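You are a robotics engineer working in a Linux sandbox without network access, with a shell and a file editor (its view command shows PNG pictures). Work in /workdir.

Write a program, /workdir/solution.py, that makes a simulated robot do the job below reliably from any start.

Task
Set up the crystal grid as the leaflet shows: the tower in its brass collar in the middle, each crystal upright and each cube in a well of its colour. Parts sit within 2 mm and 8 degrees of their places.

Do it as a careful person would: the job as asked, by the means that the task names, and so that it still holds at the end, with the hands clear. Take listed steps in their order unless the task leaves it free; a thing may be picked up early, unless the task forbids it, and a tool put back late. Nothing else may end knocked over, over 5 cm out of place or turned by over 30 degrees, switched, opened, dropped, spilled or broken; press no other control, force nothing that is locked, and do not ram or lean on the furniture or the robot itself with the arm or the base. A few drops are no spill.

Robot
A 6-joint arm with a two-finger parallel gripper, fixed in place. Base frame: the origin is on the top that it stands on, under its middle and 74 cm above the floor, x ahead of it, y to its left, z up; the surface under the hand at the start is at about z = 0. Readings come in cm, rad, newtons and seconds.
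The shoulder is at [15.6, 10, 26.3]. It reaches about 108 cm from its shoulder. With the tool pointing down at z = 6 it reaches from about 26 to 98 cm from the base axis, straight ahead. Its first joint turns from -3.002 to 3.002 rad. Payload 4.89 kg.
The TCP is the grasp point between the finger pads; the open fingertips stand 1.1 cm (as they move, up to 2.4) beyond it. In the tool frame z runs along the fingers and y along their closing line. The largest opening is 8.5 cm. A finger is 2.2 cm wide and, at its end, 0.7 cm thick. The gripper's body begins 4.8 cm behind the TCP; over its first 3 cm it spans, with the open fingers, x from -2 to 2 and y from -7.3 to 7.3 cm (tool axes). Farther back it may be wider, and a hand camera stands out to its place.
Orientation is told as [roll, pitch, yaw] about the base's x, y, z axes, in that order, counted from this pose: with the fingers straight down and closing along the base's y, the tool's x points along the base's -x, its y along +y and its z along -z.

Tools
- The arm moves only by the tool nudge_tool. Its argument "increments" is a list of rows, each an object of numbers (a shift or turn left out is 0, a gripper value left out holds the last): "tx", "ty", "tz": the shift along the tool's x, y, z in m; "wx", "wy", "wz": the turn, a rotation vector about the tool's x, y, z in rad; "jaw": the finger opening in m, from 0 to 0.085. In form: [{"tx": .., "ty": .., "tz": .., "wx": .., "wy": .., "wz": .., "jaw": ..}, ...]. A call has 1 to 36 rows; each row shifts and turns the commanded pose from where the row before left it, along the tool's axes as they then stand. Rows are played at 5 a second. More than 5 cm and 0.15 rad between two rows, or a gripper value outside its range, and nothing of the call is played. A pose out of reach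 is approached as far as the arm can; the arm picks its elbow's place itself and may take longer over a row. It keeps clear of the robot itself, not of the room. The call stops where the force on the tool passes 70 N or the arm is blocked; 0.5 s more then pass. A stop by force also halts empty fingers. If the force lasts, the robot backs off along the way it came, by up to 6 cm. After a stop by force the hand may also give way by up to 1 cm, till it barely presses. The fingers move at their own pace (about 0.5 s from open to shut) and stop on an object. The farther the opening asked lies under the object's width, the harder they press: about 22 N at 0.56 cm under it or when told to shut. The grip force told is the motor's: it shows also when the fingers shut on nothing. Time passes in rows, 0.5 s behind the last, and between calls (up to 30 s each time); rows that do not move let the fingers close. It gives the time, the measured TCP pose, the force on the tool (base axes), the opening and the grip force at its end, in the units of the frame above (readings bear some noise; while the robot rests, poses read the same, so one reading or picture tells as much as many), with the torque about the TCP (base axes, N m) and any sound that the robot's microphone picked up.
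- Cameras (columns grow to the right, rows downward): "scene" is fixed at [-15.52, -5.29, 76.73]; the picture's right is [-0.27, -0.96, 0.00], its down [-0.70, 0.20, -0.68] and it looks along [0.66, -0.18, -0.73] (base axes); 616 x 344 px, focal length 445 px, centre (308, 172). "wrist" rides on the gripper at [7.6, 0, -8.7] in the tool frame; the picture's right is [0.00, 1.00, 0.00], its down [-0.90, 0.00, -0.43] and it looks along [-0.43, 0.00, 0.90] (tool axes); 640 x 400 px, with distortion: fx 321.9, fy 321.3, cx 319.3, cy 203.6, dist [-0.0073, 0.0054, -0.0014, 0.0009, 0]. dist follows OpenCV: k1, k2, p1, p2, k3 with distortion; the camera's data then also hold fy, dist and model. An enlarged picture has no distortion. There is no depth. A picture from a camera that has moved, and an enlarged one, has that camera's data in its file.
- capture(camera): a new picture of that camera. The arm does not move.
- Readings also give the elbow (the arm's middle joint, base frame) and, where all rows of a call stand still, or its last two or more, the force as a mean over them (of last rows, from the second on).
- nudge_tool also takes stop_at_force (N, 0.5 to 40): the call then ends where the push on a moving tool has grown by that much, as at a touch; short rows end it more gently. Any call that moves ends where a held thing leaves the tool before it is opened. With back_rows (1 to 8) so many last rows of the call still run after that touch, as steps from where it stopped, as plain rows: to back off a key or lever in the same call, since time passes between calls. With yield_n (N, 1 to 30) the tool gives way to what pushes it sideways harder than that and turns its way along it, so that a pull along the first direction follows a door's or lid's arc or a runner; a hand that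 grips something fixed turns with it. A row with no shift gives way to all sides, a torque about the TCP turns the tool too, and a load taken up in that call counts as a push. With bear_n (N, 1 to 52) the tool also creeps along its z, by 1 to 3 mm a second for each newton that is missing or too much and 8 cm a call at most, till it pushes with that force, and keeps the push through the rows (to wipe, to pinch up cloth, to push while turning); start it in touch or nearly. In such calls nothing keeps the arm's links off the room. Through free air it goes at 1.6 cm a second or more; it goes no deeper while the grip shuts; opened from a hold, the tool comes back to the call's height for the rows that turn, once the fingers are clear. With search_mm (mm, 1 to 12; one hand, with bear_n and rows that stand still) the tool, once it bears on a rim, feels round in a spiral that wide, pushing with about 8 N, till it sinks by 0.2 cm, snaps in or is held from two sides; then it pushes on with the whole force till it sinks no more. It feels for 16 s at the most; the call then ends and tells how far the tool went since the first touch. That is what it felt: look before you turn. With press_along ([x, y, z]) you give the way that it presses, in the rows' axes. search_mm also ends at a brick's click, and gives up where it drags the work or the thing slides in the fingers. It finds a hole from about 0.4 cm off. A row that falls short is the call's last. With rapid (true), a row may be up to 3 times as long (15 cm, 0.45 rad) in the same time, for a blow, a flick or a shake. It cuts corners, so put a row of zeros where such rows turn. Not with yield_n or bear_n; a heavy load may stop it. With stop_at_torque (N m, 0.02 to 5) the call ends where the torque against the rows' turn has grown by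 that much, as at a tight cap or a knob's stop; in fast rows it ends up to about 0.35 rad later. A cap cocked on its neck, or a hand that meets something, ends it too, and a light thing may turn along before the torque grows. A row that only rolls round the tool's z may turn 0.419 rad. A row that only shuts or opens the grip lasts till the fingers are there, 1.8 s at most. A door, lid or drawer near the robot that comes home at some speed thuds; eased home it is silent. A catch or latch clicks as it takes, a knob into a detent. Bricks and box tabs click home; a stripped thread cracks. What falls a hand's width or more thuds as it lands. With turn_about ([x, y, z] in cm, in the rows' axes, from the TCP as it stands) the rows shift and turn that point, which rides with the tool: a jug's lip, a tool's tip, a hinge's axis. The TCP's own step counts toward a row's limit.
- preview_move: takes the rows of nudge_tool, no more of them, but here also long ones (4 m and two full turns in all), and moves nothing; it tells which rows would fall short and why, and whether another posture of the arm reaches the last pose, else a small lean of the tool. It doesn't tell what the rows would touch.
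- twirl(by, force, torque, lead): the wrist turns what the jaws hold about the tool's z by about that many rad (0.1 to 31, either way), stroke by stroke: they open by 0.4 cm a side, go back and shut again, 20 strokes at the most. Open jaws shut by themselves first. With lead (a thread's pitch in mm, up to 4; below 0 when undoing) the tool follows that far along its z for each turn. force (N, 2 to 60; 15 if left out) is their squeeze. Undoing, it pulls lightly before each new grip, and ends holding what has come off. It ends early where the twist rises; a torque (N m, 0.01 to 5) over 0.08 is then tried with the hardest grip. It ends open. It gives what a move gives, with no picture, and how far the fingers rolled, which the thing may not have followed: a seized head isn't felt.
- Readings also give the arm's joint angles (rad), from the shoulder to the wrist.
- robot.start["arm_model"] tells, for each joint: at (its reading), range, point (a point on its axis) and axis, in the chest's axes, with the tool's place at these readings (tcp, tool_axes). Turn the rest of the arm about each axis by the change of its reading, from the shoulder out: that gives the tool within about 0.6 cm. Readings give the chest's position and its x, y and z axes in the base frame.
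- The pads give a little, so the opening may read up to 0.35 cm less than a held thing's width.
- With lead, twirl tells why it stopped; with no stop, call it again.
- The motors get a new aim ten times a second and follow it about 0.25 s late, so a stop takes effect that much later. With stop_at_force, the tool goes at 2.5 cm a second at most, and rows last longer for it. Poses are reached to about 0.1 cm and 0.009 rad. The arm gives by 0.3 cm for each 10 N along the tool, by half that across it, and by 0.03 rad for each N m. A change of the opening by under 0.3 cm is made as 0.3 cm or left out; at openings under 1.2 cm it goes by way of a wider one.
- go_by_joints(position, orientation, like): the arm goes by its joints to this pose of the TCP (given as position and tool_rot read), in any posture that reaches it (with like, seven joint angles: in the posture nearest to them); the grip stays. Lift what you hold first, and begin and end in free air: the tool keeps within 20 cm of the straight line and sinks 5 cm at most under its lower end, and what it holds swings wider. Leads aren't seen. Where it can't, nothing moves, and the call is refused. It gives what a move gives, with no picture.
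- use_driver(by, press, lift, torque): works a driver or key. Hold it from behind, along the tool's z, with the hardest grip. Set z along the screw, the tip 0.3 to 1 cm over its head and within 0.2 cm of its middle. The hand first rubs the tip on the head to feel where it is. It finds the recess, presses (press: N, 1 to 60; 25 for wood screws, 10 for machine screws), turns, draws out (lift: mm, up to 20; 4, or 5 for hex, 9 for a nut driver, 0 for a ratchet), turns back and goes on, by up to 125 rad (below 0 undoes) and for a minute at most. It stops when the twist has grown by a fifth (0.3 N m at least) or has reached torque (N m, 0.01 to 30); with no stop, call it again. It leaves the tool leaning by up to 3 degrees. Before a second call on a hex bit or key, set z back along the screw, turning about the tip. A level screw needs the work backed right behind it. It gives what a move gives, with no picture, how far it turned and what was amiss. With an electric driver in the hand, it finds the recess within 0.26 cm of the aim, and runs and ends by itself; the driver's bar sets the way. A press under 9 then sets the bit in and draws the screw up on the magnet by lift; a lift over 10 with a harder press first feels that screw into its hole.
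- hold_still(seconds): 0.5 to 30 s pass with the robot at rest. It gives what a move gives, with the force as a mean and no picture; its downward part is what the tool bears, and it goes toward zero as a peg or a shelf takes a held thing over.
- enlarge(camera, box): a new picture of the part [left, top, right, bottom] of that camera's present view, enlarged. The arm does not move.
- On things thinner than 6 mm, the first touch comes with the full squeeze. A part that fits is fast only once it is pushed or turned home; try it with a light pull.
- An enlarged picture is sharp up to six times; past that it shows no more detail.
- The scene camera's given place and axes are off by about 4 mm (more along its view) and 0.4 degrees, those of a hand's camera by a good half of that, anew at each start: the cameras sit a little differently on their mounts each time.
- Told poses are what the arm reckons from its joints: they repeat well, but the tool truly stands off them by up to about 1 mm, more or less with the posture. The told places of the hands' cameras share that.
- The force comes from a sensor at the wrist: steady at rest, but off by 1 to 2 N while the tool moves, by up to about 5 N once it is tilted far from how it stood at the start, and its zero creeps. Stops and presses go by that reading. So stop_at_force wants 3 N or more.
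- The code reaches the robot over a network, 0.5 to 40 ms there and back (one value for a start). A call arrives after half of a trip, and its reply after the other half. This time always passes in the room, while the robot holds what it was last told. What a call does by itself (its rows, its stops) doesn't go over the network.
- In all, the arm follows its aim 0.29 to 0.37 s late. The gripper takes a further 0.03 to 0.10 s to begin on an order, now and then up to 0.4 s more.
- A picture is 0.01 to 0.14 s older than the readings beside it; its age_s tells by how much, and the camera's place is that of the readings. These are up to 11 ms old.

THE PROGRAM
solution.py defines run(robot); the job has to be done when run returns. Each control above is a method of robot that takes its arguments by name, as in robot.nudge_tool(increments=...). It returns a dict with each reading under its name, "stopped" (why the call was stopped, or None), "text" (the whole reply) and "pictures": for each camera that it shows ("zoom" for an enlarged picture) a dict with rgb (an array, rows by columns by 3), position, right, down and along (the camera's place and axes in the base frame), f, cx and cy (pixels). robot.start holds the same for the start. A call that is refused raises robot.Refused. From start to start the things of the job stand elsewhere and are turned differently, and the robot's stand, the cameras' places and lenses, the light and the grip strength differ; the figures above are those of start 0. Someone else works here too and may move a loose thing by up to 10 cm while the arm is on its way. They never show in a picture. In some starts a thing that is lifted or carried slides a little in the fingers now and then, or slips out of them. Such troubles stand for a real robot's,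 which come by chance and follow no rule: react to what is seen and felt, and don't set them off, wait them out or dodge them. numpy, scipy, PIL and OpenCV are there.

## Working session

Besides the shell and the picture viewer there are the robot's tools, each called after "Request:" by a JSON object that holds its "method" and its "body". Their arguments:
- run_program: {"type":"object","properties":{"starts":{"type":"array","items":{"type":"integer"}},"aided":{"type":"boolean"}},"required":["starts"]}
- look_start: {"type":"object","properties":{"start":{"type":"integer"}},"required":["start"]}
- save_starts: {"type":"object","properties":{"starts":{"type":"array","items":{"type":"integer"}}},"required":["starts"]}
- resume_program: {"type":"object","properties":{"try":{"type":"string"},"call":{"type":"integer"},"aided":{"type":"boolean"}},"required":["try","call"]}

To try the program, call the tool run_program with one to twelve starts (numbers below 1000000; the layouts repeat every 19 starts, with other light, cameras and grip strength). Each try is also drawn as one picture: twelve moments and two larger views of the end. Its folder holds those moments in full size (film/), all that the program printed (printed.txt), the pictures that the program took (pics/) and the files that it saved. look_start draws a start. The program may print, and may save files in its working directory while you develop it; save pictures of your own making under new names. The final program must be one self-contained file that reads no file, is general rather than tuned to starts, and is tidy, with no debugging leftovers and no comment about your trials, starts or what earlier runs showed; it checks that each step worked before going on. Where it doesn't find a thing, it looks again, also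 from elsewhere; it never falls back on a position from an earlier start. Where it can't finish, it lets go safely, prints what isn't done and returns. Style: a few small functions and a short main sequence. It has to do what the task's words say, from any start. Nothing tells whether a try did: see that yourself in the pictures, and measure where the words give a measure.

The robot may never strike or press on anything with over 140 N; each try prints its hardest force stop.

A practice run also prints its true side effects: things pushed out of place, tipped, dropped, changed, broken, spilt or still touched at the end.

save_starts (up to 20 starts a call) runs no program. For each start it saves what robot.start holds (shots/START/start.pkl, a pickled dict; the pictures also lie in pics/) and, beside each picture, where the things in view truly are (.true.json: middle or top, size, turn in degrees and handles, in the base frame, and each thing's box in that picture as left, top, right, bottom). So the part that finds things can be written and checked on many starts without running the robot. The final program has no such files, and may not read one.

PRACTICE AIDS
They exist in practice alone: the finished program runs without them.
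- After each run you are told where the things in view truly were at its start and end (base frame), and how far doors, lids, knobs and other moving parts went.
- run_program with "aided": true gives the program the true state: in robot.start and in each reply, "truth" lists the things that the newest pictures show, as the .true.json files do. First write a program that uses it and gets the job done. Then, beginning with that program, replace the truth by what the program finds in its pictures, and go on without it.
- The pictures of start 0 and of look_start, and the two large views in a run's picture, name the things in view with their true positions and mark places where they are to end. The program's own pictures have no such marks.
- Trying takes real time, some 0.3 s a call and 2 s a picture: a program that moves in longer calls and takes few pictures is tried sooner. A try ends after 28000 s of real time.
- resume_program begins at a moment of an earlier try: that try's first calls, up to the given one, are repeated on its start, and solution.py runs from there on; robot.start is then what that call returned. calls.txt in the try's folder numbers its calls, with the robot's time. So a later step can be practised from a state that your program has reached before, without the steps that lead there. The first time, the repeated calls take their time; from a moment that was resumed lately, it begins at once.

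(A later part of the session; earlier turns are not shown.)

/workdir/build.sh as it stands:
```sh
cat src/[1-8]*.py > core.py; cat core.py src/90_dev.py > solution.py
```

```bash
cd /workdir && cat src/80_job.py
```

```text
# ---------------------------------------------------------------- looking

class Job:
    """The robot, and what it knows."""

    def __init__(self, robot):
        self.robot, self.arm, self.world = robot, Arm(robot), None
        self.lens = View(robot.start['pictures']['wrist'])
        self.mount, self.cast = np.zeros(6), np.zeros(2)
        self.load = None
        self.eyes = []

    def picture(self, corners=None):
        corners = np.r_[0, 0, self.lens.size] if corners is None else corners
        reply = self.robot.enlarge(camera='wrist', box=[int(c) for c in corners])
        return View(reply['pictures']['zoom'], self.mount)

    def close_up(self, view, point, radius):
        """An enlarged picture round a point of a whole one."""
        size, ratio = self.lens.size, self.lens.f / view.f
        half = np.minimum(np.array([1.6, 1]) * max(radius * view.scale(point) * ratio, size[1] / 12), size / 2)
        middle = np.clip(self.lens.centre + (view.project(point) - view.centre) * ratio, half, size - half)
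        return self.picture(np.r_[middle - half, middle + half].round())

    def screens(self, parts=()):
        """The boxes that hide things from the hand's camera."""
        load = [(compose(self.arm.tool, self.load[1]), self.load[0].half)] if self.load else []
        fingers = hand_boxes(self.arm.width, self.arm.tool)[:-3]
        return self.world.ground.fixtures + fingers + load + [part.box() for part in parts]

    def route(self, goal, opening=None):
        opening = max(self.arm.width, opening or 0)
        ways = routes(self.world, self.arm.aim, goal, opening, self.load)
        return next((way for way in itertools.islice(ways, 4) if self.arm.can_follow(way + [goal])), None)

    def travel(self, goal, opening=None):
        way = self.route(goal, opening)
        if way is None or not self.arm.follow(way, opening=opening):
            raise Trouble('the hand did not get where it was to go')


def look_at(job, point, distance, tilts=(0.2, 0), yaws=np.arange(0, 360, 15) * DEG):
    """Brings the hand's camera to face a point, from a side where it has not been lately."""
    sight = turn(Y * 0.17) @ CAMERA_AXIS
    options = []
    for yaw, (rank, tilt) in itertools.product(yaws, enumerate(tilts)):
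        rotation = turn(Z * yaw) @ DOWN @ turn(Y * -tilt)
        eye = point - rotation @ sight * distance
        tool = eye - rotation @ CAMERA, rotation
        if Posture(tool).possible(2):
            cost = 4 * swing(job.arm.aim, tool) + 0.02 * np.linalg.norm(tool[0] - job.arm.aim[0]) + rank
            cost += sum(6 * np.exp(-np.sum((eye - old) ** 2) / 15 ** 2) for old in job.eyes)
            cost += 20 * behind(job.world.ground.fixtures, eye, point + 9 * np.array([X, -X, Y, -Y, 0 * Z])).mean()
            options.append((cost, eye, tool))
    for _, eye, tool in sorted(options, key=lambda option: option[0])[:12]:
        way = job.world.clearance([tool], 8.5) > 1.5 and job.route(tool, 8.5)
        if way and job.arm.follow(way, opening=8.5):
            job.eyes = job.eyes[-7:] + [eye]
            return True
    return False


def identify(job, view, point, hint, boxes):
    """The part that lies round this point, if an enlarged picture plainly shows one."""
    zoom = job.close_up(view, point, 6.5 if hint == 'white' else 4.5)
    best = None, 3.5
    for shape in sorted((COLLAR, TOWER, CRYSTAL, CUBE), key=lambda shape: shape is not SHAPES[hint]):
        pose, evidence, share = fit_loose_part(shape, zoom, zoom.project(point), job.world.ground, boxes)
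        colour = share > 0.68 and evidence > max(best[1], 12 * shape.round) and colour_of(shape, zoom, pose, job.cast)
        if colour:
            best = Part(colour, pose), evidence
            if colour == hint and share > 0.8:
                break
    return best[0]


def scan(job, anew=None):
    """Updates the loose parts from what the hand's camera shows now; anew is one to measure in any case."""
    world, view = job.world, job.picture()
    plain, odd, tints = foreground(view, world.ground, job.screens(), job.cast)
    doubtful = [anew] if anew in world.parts else []
    for part in world.loose():
        mask = silhouette(view, part.corners()) & plain
        spots = to_world(part.pose, part.shape.skin)
        in_sight = view.shows(spots) & ~behind(job.screens(p for p in world.parts if p is not part), view.eye, spots)
        if part is not anew and in_sight.mean() > 0.85 and mask.sum() > 100 and odd[mask].mean() < 0.25:
            doubtful.append(part)
    world.parts = [part for part in world.parts if part not in doubtful]
    for part in world.parts:
        odd &= ~silhouette(view, part.corners(), 0.4) if view.shows(part.pose[0], -100) else True
    leads = [(part.colour, part.pose[0], part.failures) for part in doubtful]
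    leads += [(colour, view.at_height(pixel, 1.5 + world.ground.height(view.at_height(pixel, 2.0))), 0)
              for colour, pixel in blobs(view, odd, tints)[:24]]
    found, tried = [], []
    for colour, point, failures in leads:
        if behind([part.box() for part in found], view.eye, point[None] + unit(point - view.eye) * 5)[0]:
            continue
        if any(np.linalg.norm(point - other) < 1.2 for other in tried):
            continue
        tried.append(point)
        part = identify(job, view, point, colour, job.screens(found + [p for p in world.parts if p.well]))
        if part:
            world.add(part, found)
            part.failures = max(part.failures, failures)
            found.append(part)
    return found


def search(job, first=None, rounds=1):
    """Looks over the table, from one side after another, till every part is accounted for."""
    board = job.world.ground.board
    ends = sorted([(28, -5), (-28, -5)], key=lambda end: np.linalg.norm(to_world(board, np.r_[end, 0]) - job.arm.aim[0]))
    spots = ends + ends[::-1] + [(0, 0), (0, -24), (28, -26), (42, 8), (0, 4), (-42, 8), (-28, -26)]
    points = ([] if first is None else [first * (1, 1, 0) + Z]) + [to_world(board, np.r_[spot, -1.7]) for spot in spots]
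    for point in points * rounds:
        if not job.world.missing():
            return
        if look_at(job, point, 38):
            scan(job)


def spot_plate(job):
    """The plate's rough pose from the scene camera or, looking round from high up, from the hand's."""
    views = [View(job.robot.start['pictures']['scene']), job.lens]
    for bearing in np.array([-35, 0, 35, -65, 0]) * DEG:
        pose, quality = max((search_plate(view, (45, 0), 75, 0.5) for view in views), key=lambda found: found[1])
        if quality > 0.6:
            return pose
        goal = heading(bearing) * 55 + Z * 45, turn(Z * bearing) @ DOWN
        way = way_over(job.arm.aim, goal, np.zeros((1, 3)), 45, True)
        if job.arm.can_follow(way):
            job.arm.follow(way, opening=8.5)
        views = [View(job.robot.capture(camera='scene')['pictures']['scene']), job.picture()]
    raise Trouble('the plate was not found')


def measure_plate(job):
    """Finds the plate, and from three sides of it how the hand's camera truly sits and tints."""
    job.world = World(spot_plate(job))
    views, poses = [], []
    for k in range(8):
        plate = job.world.ground.plate
        start = np.arctan2(plate[0][1], plate[0][0]) - 0.3
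        yaws = start + (1.6, 0, -1.6)[k % 3] + np.array([0, 0.3, -0.3])
        if look_at(job, plate[0], 29, (0,), yaws):
            view = job.picture()
            pose, share = lock_on_plate(view, search_plate(view, plate[0], 20, 0.3)[0], job.screens())
            if poses and np.linalg.norm(pose[0] - poses[-1][0]) > 1.5 and share > 0.5:
                views, poses = [], []
            if share > 0.5:
                views, poses = views + [view], poses + [pose]
        if len(views) == 3:
            break
    else:
        raise Trouble('the plate could not be measured')
    job.mount, plate = calibrate(views, poses)
    job.world = World(plate)
    bare = np.array([heading(a) * 14.5 for a in np.arange(0, 360, 2) * DEG if abs(np.sin(a)) < 0.8]) - Z * 1.8
    job.cast = np.median(np.vstack([tint(view.colours(to_world(plate, bare))[view.shows(to_world(plate, bare))])
                                    for view in views]), axis=0) - BOARD_TINT
    job.eyes = []


def follow_plate(job, view):
    """Measures the plate again from where the hand is. Tells whether it is still where it was."""
    world = job.world
    old, boxes = world.ground.plate, job.screens(world.parts)
    pose, share = fit_plate(view, old, boxes, slack=(0.3, 0.3, 0.1, 0.003, 0.003, 0.01))
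    if share < 0.5:
        pose, share = lock_on_plate(view, search_plate(view, old[0], 20, 0.3)[0], job.screens())
    if share < 0.5:
        return True
    world.ground.plate = new = pose[0], turn(Z * yaw_of(pose[1]))
    for part in world.parts:
        if part.well:
            part.pose = compose(new, compose(inverse(old), part.pose))
    return np.linalg.norm(new[0] - old[0]) + 10 * angle_between(new[1], old[1]) < 1


def check_seat(job, view, well):
    """Whether the right part sits in a well, by an enlarged picture; None if too little of it is in sight."""
    world, shape = job.world, SHAPES[well.colour]
    part = world.seated_in(well)
    seat = world.seat(well)
    sunk = box((-4, 4), (-4, 4), (-3, -0.03), compose(world.ground.plate, well.pose))
    boxes = job.screens(other for other in world.parts if other is not part) + [sunk]
    if not view.shows(seat[0], 20) or Drawing(shape.outline, view, seat[0][None], seat[1][None], boxes).length.sum() < 7:
        return None
    zoom = job.close_up(view, seat[0], shape.radius + 1)
    starts = [(seat[0] + Z * up, turn(Z * yaw) @ seat[1]) for up in (0, 0.3, 0.6, 0.9) for yaw in (0, -0.12, 0.12)]
    pose, _, share = best_fit(shape, zoom, starts, (0.3, 0.3, 0.5, 0.1, 0.1, 0.2), boxes=boxes)
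    shift, twist = compose(inverse(seat), pose)
    if share < 0.55 or np.hypot(*shift[:2]) > 0.22 or abs(shift[2]) > 0.3 or angle_between(twist, np.eye(3)) > 7 * DEG:
        return False
    if part:
        part.pose = pose
    return True


def look_in_hand(job, view):
    """Measures how the load sits in the fingers. Tells whether the picture bears that out."""
    shape, held = job.load
    tool = job.arm.tool
    place, rotation = compose(tool, held)
    spins = (0, 0.5, -0.5) if shape.sides == 6 and abs(np.sin(3 * np.arccos(np.clip(held[1][1, 0], -1, 1)))) > 0.2 else (0,)
    starts = [(place - Z * slide, turn(tool[1][:, 1] * pitch) @ rotation @ turn(Z * spin))
              for slide in (0, 0.3, -0.3, 0.6, 0.9, 1.3) for pitch in (0, 0.15, -0.15, 0.35, -0.35) for spin in spins]
    boxes = hand_boxes(job.arm.width + 0.1, tool)[:6]
    pose, _, share = best_fit(shape, view, starts, (0.3, 0.1, 0.4, 0.03, 0.15, 0.1), tool[1], boxes)
    if share > 0.5:
        job.load = shape, compose(inverse(tool), pose)
    return share > 0.5


# ---------------------------------------------------------------- handling

def check_hold(job):
    """Raises Trouble if the fingers no longer hold the load."""
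    shape = job.load[0]
    if not shape.width - 0.5 < job.arm.width < 1.2 * shape.width + 0.2:
        raise Trouble('the part is not in the fingers')


def take(job, plan):
    """Goes over the part, measures it again and grips it."""
    arm, world, pick = job.arm, job.world, plan.pick
    old = pick.part
    job.travel(backed(pick.tool(), HOVER), pick.opening)
    near = [part for part in scan(job, old) if part.colour == old.colour and np.linalg.norm(part.pose[0] - old.pose[0]) < 1]
    if not near:
        raise Trouble('the part is not where it was')
    part = near[0]
    facing = min(symmetries(part.shape), key=lambda way: angle_between(part.pose[1] @ way, old.pose[1] @ pick.facing))
    if angle_between(part.pose[1] @ facing, old.pose[1] @ pick.facing) > 0.25:
        raise Trouble('the part lies otherwise than it did')
    pick = Pick(world, part, facing, pick.hold, pick.width)
    if pick.cost == np.inf:
        raise Trouble('there is no room for the fingers')
    part.failures += 1
    tool = pick.tool()
    arm.follow([backed(tool, HOVER - 1), backed(tool, 5)], opening=pick.opening)
    if not arm.follow([tool], step=0.5, stop_at_force=6):
        raise Trouble('the fingers met something')
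    arm.grip(0)
    world.parts.remove(part)
    place, rotation = compose(inverse(arm.tool), (part.pose[0], part.pose[1] @ facing))
    job.load = part.shape, (place * (1, 0, 1), rotation if part.shape.round else inverse(pick.hold)[1])
    check_hold(job)
    return part


def tool_for(job, goal):
    return compose(goal, inverse(job.load[1]))


def let_go(job):
    """Opens the fingers a little and draws them back along their length."""
    arm = job.arm
    arm.grip(min(max(arm.width, job.load[0].width if job.load else 0) + 1.0, 8.5))
    job.load = None
    arm.follow([backed(arm.aim, 6)])


def insert(job, plan):
    """Lowers the load into its well. Tells whether it went in."""
    arm, world, well = job.arm, job.world, plan.well
    spin = world.seat(well)[1].T @ plan.goal[1]
    mouth = COLLAR.height if well.colour == 'white' else well.depth

    def home():
        return tool_for(job, compose(world.seat(well), (np.zeros(3), spin)))

    for _ in range(3):
        job.travel(raised(home(), mouth + 7))
        check_hold(job)
        view = job.picture()
        look_in_hand(job, view)
        if follow_plate(job, view):
            break
    nudge = np.zeros(3)
    for attempt in range(4):
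        if world.clearance([home()], arm.width) < -0.1:
            return False
        arm.follow([(home()[0] + Z * max(arm.aim[0][2] - home()[0][2], mouth + 1), home()[1]), raised(home(), mouth + 1)])
        check_hold(job)
        view = job.picture()
        look_in_hand(job, view)
        follow_plate(job, view)
        tool = home()[0] + nudge, home()[1]
        arm.follow([raised(tool, mouth + 0.5)])
        before = arm.force
        arm.follow([raised(tool, -0.1)], step=0.15, stop_at_force=8 + 3 * attempt)
        check_hold(job)
        if arm.tool[0][2] - tool[0][2] < mouth - 0.45:
            return True
        push = (arm.force - before) * (1, 1, 0)
        nudge = nudge + 0.1 * unit(push if np.linalg.norm(push) > 1.5 else heading(2.1 * attempt))
        arm.follow([raised(arm.aim, 1)])
    return False


def set_down(job, goal):
    """Lowers the load on a free spot till it touches."""
    job.travel(raised(tool_for(job, goal), 4))
    check_hold(job)
    look_in_hand(job, job.picture())
    shape, held = job.load
    rotation = job.arm.aim[1] @ held[1]
    goal = goal[0], levelled(shape, rotation[None])[0][0]
    tool = tool_for(job, goal)
    job.arm.follow([raised(tool, 3), raised(tool, 0.8)])
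    job.arm.follow([raised(tool, -0.3)], step=0.12, stop_at_force=3.5)
    return compose(job.arm.tool, held)


def put_aside(job, part):
    """Sets the load down on a free spot, the way it is held."""
    rotation = job.arm.tool[1] @ job.load[1][1]
    part.pose = compose(job.arm.tool, job.load[1])
    for spot in free_spots(job.world, part):
        goal = goals_on(spot, part.shape, rotation)[0]
        if job.route(raised(tool_for(job, goal), 4)):
            return set_down(job, goal)
    raise Trouble('there is no free spot')


def carry_out(job, plan):
    """Takes a part, puts it in its well or on its spot, and looks at the result."""
    part = take(job, plan)
    if plan.well and insert(job, plan):
        part.pose, part.well = job.world.seat(plan.well), plan.well
    else:
        part.pose = put_aside(job, part) if plan.well else set_down(job, plan.goal)
    let_go(job)
    job.world.parts.append(part)
    job.arm.follow([backed(job.arm.aim, HOVER - 6)])
    if not part.well:
        scan(job, part)
    elif check_seat(job, job.picture(), part.well) is False:
        inspect(job, [part.well])


def inspect(job, wells):
    """Looks at filled wells from up to three sides; a part that is not seen to sit in its well counts as lost."""
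    world = job.world
    doubtful = [well for well in wells if world.seated_in(well)]
    for _ in range(3):
        if doubtful and look_at(job, world.ground.plate[0], 30):
            view = job.picture()
            follow_plate(job, view)
            doubtful = [well for well in doubtful if not check_seat(job, view, well)]
    world.parts = [part for part in world.parts if part.well not in doubtful]


def recover(job, trouble):
    """After a step that failed: frees the hand and finds what was lost."""
    arm = job.arm
    where = arm.tool[0]
    if job.load and arm.width > 1.5:
        arm.follow([raised(arm.aim, 1 - arm.aim[0][2])], step=0.3, stop_at_force=4)
    if job.load or arm.opening == 0:
        let_go(job)
    arm.follow([backed(arm.aim, 3)] if arm.aim[0][2] < 10 else [])
    search(job, where)


def fill(job, wells):
    """Fills the wells of one step of the leaflet."""
    world = job.world
    for _ in range(8 + 3 * len(wells)):
        empty = [well for well in wells if not world.seated_in(well)]
        if not empty:
            return
        search(job)
        plans = plans_for(world, world.loose([well.colour for well in empty]), empty, job.arm.aim)
        plan = next((plan for plan in plans if feasible(job, plan)), None)
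        if plan is None:
            return
        try:
            carry_out(job, plan)
        except Trouble as trouble:
            recover(job, trouble)


def feasible(job, plan):
    """Whether there is a way for the whole plan, and the arm can follow it."""
    world, pick = job.world, plan.pick
    tool, place = pick.tool(), compose(plan.goal, pick.hold)
    there = next(routes(world, job.arm.aim, backed(tool, HOVER), max(pick.opening, job.arm.width)), None)
    parts, world.parts = world.parts, [part for part in world.parts if part is not pick.part]
    onward = next(routes(world, tool, raised(place, 8), pick.width, (pick.part.shape, inverse(pick.hold))), None)
    world.parts = parts
    if there is None or onward is None:
        return False
    return job.arm.can_follow(there[::-4][::-1] + [tool] + onward[::-4][::-1] + [place, backed(place, HOVER)])


def run(robot):
    job = Job(robot)
    try:
        measure_plate(job)
    except Trouble as trouble:
        print(f'Nothing is done: {trouble}.')
        return
    for _ in range(3):
        for step in WELLS[:1], WELLS[1:2], WELLS[2:8], WELLS[8:]:
            fill(job, step)
        inspect(job, WELLS)
        empty = [well.colour for well in WELLS if not job.world.seated_in(well)]
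        if not empty:
            return
    print('Not in their wells:', ', '.join(empty))
```

```bash
cd /workdir && sh build.sh && python -c "import solution" && cat dv.py && ls runs && sed -n 1,40p view/truth.txt
```

```text
import pickle,glob,time
from core import *
np.set_printoptions(precision=2,suppress=True,linewidth=170)
def cname(name):
    return [c for c in SHAPES if c in name][0] if 'grid' not in name else None
def draw(v,shape,pose,img=None,col=(0,255,0),boxes=()):
    if img is None: img=np.ascontiguousarray(v.rgb[...,::-1].astype(np.uint8))
    o=shape.outline if hasattr(shape,'outline') else shape
    M=Drawing(o,v,pose[0][None],pose[1][None],boxes).match(0.12); s=M.support(0.04)[0]
    for p,q in zip(v.project(M.points[0])[M.seen[0]],s[M.seen[0]]):
        cv2.circle(img,tuple(np.round(p*8).astype(int)),10,(0,int(255*q),int(255*(1-q))),-1,cv2.LINE_AA,3)
    return img
def tile(ims,out,cols,size=None):
    if size: ims=[cv2.resize(i,size,interpolation=cv2.INTER_AREA) for i in ims]
    ims=list(ims)
    while len(ims)%cols: ims.append(ims[0]*0)
    cv2.imwrite(out,np.vstack([np.hstack(ims[i:i+cols]) for i in range(0,len(ims),cols)]))
def label(img,t,y=20):
    cv2.putText(img,t,(4,y),0,0.6,(255,255,0),2); return img
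def tilt(R): return np.degrees(np.arccos(np.clip(R[2,2],-1,1)))
002_start0
003_start13
004_start11
005_start11
005_start2
005_start6
006_start0
006_start1
006_start10
006_start12
006_start14
006_start17
006_start18
006_start4
006_start5
006_start8
== 0 14 [('plate', [48.5, -34.0, 1.8], 180.0), ('board', [48.5, -34.0, 0.5], 180.0)]
   base in board frame [ 48.5 -34. ]
   brass collar           [24.9, -38.3, 1.7] r=46 loc [23.6  4.3] yaw -12.0 tilt 0 [0.9, 2.5]  
   white quartz tower     [73.5, -30.7, 5.1] r=80 loc [-25.   -3.3] yaw -58.0 tilt 0 [0.9, 9.3]  
   purple crystal point   [30.0, -29.3, 3.4] r=42 loc [18.5 -4.7] yaw 45.0 tilt 0 [0.9, 5.8]  
   pink crystal point     [17.4, -29.0, 3.4] r=34 loc [31.1 -5. ] yaw 130.0 tilt 0 [0.9, 5.8]  
   purple crystal point   [81.9, -29.8, 3.4] r=87 loc [-33.4  -4.2] yaw 14.0 tilt 0 [0.9, 5.8]  
   pink crystal point     [64.4, -36.1, 3.4] r=74 loc [-15.9   2.1] yaw 137.0 tilt 0 [0.9, 5.8]  
   purple crystal point   [72.8, -37.0, 3.4] r=82 loc [-24.3   3. ] yaw 82.0 tilt 0 [0.9, 5.8]  
   pink crystal point     [13.5, -36.1, 3.4] r=39 loc [35.   2.1] yaw 145.0 tilt 0 [0.9, 5.8]  
   red stone cube         [22.1, -29.2, 2.0] r=37 loc [26.4 -4.8] yaw 159.0 tilt 0 [0.9, 3.1]  
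   orange stone cube      [74.1, -20.1, 1.7] r=77 loc [-25.6 -13.9] yaw -135.0 tilt 30 [-0.1, 3.4] *** 
   yellow stone cube      [81.1, -24.3, 2.0] r=85 loc [-32.6  -9.7] yaw 51.0 tilt 0 [0.9, 3.1]  
   green stone cube       [83.5, -35.4, 2.0] r=91 loc [-35.    1.4] yaw -40.0 tilt 0 [0.9, 3.1]  
   teal stone cube        [31.7, -21.2, 2.0] r=38 loc [ 16.8 -12.8] yaw 73.0 tilt 0 [0.9, 3.1]  
   blue stone cube        [25.0, -24.2, 2.0] r=35 loc [23.5 -9.8] yaw -145.0 tilt 0 [0.9, 3.1]  
== 1 14 [('leaflet', [48.5, -58.0, 13.3], -180.0)]
   base in board frame [ 48.5 -34. ]
   brass collar           [19.5, -37.0, 1.7] r=42 loc [29.  3.] yaw -180.0 tilt 0 [0.9, 2.5]  
   white quartz tower     [77.5, -37.0, 5.1] r=86 loc [-29.   3.] yaw -180.0 tilt 0 [0.9, 9.3]  
   purple crystal point   [33.1, -36.8, 3.4] r=49 loc [15.4  2.8] yaw 123.0 tilt 0 [0.9, 5.8]  
   pink crystal point     [23.0, -30.5, 3.4] r=38 loc [25.5 -3.5] yaw -163.0 tilt 0 [0.9, 5.8]  
   purple crystal point   [85.7, -32.9, 2.5] r=92 loc [-37.2  -1.1] yaw -170.0 tilt 0 [0.0, 4.9]  
   pink crystal point     [64.6, -38.2, 3.4] r=75 loc [-16.1   4.2] yaw 69.0 tilt 0 [0.9, 5.8]  
   purple crystal point   [64.6, -24.7, 3.4] r=69 loc [-16.1  -9.3] yaw 38.0 tilt 0 [0.9, 5.8]  
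   pink crystal point     [8.9, -37.5, 1.0] r=39 loc [39.6  3.5] yaw -82.0 tilt 90 [-0.5, 2.5] *** 
   red stone cube         [15.7, -26.3, 2.0] r=31 loc [32.8 -7.7] yaw 84.0 tilt 0 [0.9, 3.1]  
   orange stone cube      [85.8, -23.9, 1.1] r=89 loc [-37.3 -10.1] yaw -83.0 tilt 0 [0.0, 2.2]  
   yellow stone cube      [72.0, -37.9, 2.0] r=81 loc [-23.5   3.9] yaw -179.0 tilt 0 [0.9, 3.1]  
   green stone cube       [79.0, -24.2, 2.0] r=83 loc [-30.5  -9.8] yaw -167.0 tilt 0 [0.9, 3.1]  
   teal stone cube        [29.9, -21.5, 2.0] r=37 loc [ 18.6 -12.5] yaw 21.0 tilt 0 [0.9, 3.1]  
   blue stone cube        [24.7, -37.7, 2.0] r=45 loc [23.8  3.7] yaw 67.0 tilt 0 [0.9, 3.1]  
== 2 14 [('plate', [48.5, -34.0, 1.8], -180.0), ('leaflet', [48.5, -58.0, 13.3], -180.0)]
   base in board frame [ 48.5 -34. ]
   brass collar           [19.5, -37.0, 1.7] r=42 loc [29.  3.] yaw -180.0 tilt 0 [0.9, 2.5]  
   white quartz tower     [89.9, -33.9, 1.6] r=96 loc [-41.4  -0.1] yaw 94.0 tilt 90 [-0.8, 4.0] *** 
   purple crystal point   [31.1, -37.8, 3.4] r=49 loc [17.4  3.8] yaw -86.0 tilt 0 [0.9, 5.8]  
   pink crystal point     [26.0, -36.2, 3.4] r=45 loc [22.5  2.2] yaw 106.0 tilt 0 [0.9, 5.8]  
   purple crystal point   [74.3, -34.0, 3.4] r=82 loc [-25.8   0. ] yaw -177.0 tilt 0 [0.9, 5.8]  
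   pink crystal point     [65.5, -32.3, 3.4] r=73 loc [-17.   -1.7] yaw 124.0 tilt 0 [0.9, 5.8]  
```

Request:
{"method": "run_program", "body": {"starts": [0,3]}}

```text
start 0: the program ran to its end; ended at 355 s after 368 calls; force stops 0; side effects: none; picture: runs/007_start0/film.png
truly, at the start (base frame, cm): brass collar middle [24.9, -38.3, 1.7], turned -12.0 degrees; white quartz tower middle [73.5, -30.7, 5.1], turned -58.0 degrees; purple crystal point middle [30.0, -29.3, 3.4], turned 45.0 degrees; pink crystal point middle [17.4, -29.0, 3.4], turned 130.0 degrees; purple crystal point middle [81.9, -29.8, 3.4], turned 14.0 degrees; pink crystal point middle [64.4, -36.1, 3.4], turned 137.0 degrees; purple crystal point middle [72.8, -37.0, 3.4], turned 82.0 degrees; pink crystal point middle [13.5, -36.1, 3.4], turned 145.0 degrees; red stone cube middle [22.1, -29.2, 2.0], turned 159.0 degrees; orange stone cube middle [74.1, -20.1, 1.7], turned -135.0 degrees; yellow stone cube middle [81.1, -24.3, 2.0], turned 51.0 degrees; green stone cube middle [83.5, -35.4, 2.0], turned -40.0 degrees; teal stone cube middle [31.7, -21.2, 2.0], turned 73.0 degrees; blue stone cube middle [25.0, -24.2, 2.0], turned -145.0 degrees; crystal grid plate middle [48.5, -34.0, 1.8], turned 180.0 degrees; crystal grid board middle [48.5, -34.0, 0.5], turned 180.0 degrees
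truly, at the end (base frame, cm): brass collar middle [48.5, -34.1, 2.9], turned 0.0 degrees; white quartz tower middle [48.5, -34.1, 6.3], turned -60.0 degrees; purple crystal point middle [42.5, -34.0, 4.3], turned 60.0 degrees; pink crystal point middle [54.5, -34.0, 4.3], turned -179.0 degrees; purple crystal point middle [51.5, -39.2, 4.3], turned -60.0 degrees; pink crystal point middle [45.5, -39.2, 4.3], turned 121.0 degrees; purple crystal point middle [51.5, -28.8, 4.3], turned 61.0 degrees; pink crystal point middle [45.5, -28.8, 4.3], turned 179.0 degrees; red stone cube middle [40.0, -38.9, 3.1], turned -150.0 degrees; orange stone cube middle [48.5, -43.9, 3.1], turned -180.0 degrees; yellow stone cube middle [57.1, -39.0, 3.1], turned 61.0 degrees; green stone cube middle [57.1, -29.0, 3.1], turned -60.0 degrees; teal stone cube middle [48.5, -24.1, 3.1], turned 91.0 degrees; blue stone cube middle [39.9, -29.1, 3.1], turned -121.0 degrees; crystal grid plate middle [48.5, -34.0, 1.8], turned 180.0 degrees; crystal grid board middle [48.5, -34.0, 0.5], turned 180.0 degrees
sim 355 real 639 cpu 23 pics 130 troubles 0 spots 0

start 3: the program ran to its end; ended at 356 s after 359 calls; force stops 0; side effects: none; picture: runs/007_start3/film.png
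truly, at the start (base frame, cm): brass collar middle [12.0, -41.9, 1.7], turned -1.0 degrees; white quartz tower middle [69.6, -36.5, 5.1], turned -148.0 degrees; pink crystal point middle [18.3, -43.3, 3.4], turned 67.0 degrees; purple crystal point middle [80.7, -37.2, 2.5], turned -156.0 degrees; pink crystal point middle [63.5, -40.3, 3.4], turned 30.0 degrees; purple crystal point middle [76.0, -34.4, 3.4], turned -163.0 degrees; pink crystal point middle [6.3, -35.6, 2.5], turned -4.0 degrees; red stone cube middle [15.2, -27.3, 2.0], turned -124.0 degrees; orange stone cube middle [59.3, -28.2, 2.0], turned 114.0 degrees; yellow stone cube middle [70.4, -30.4, 2.0], turned -68.0 degrees; green stone cube middle [78.1, -29.1, 2.0], turned -49.0 degrees; teal stone cube middle [24.4, -28.1, 2.0], turned 10.0 degrees; blue stone cube middle [20.0, -29.2, 2.0], turned -145.0 degrees
truly, at the end (base frame, cm): brass collar middle [43.5, -39.1, 2.9], turned 60.0 degrees; white quartz tower middle [43.4, -39.1, 6.3], turned 180.0 degrees; purple crystal point middle [46.5, -33.8, 4.3], turned -120.0 degrees; pink crystal point middle [49.5, -39.0, 4.3], turned 122.0 degrees; purple crystal point middle [46.5, -44.2, 4.3], turned 180.0 degrees; pink crystal point middle [40.5, -33.8, 4.3], turned 1.0 degrees; purple crystal point middle [37.5, -39.0, 4.3], turned 180.0 degrees; pink crystal point middle [40.5, -44.2, 4.3], turned 180.0 degrees; red stone cube middle [34.9, -44.0, 3.1], turned -60.0 degrees; orange stone cube middle [43.5, -48.9, 3.1], turned 90.0 degrees; yellow stone cube middle [52.0, -44.0, 3.1], turned -119.0 degrees; green stone cube middle [52.0, -34.1, 3.1], turned -60.0 degrees; teal stone cube middle [43.5, -29.1, 3.1], turned -1.0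 degrees; blue stone cube middle [35.0, -34.1, 3.1], turned -120.0 degrees; crystal grid plate middle [43.5, -39.0, 1.8], turned 180.0 degrees; crystal grid board middle [43.5, -39.0, 0.5], turned 180.0 degrees
sim 355 real 630 cpu 23 pics 127 troubles 0 spots 0
```

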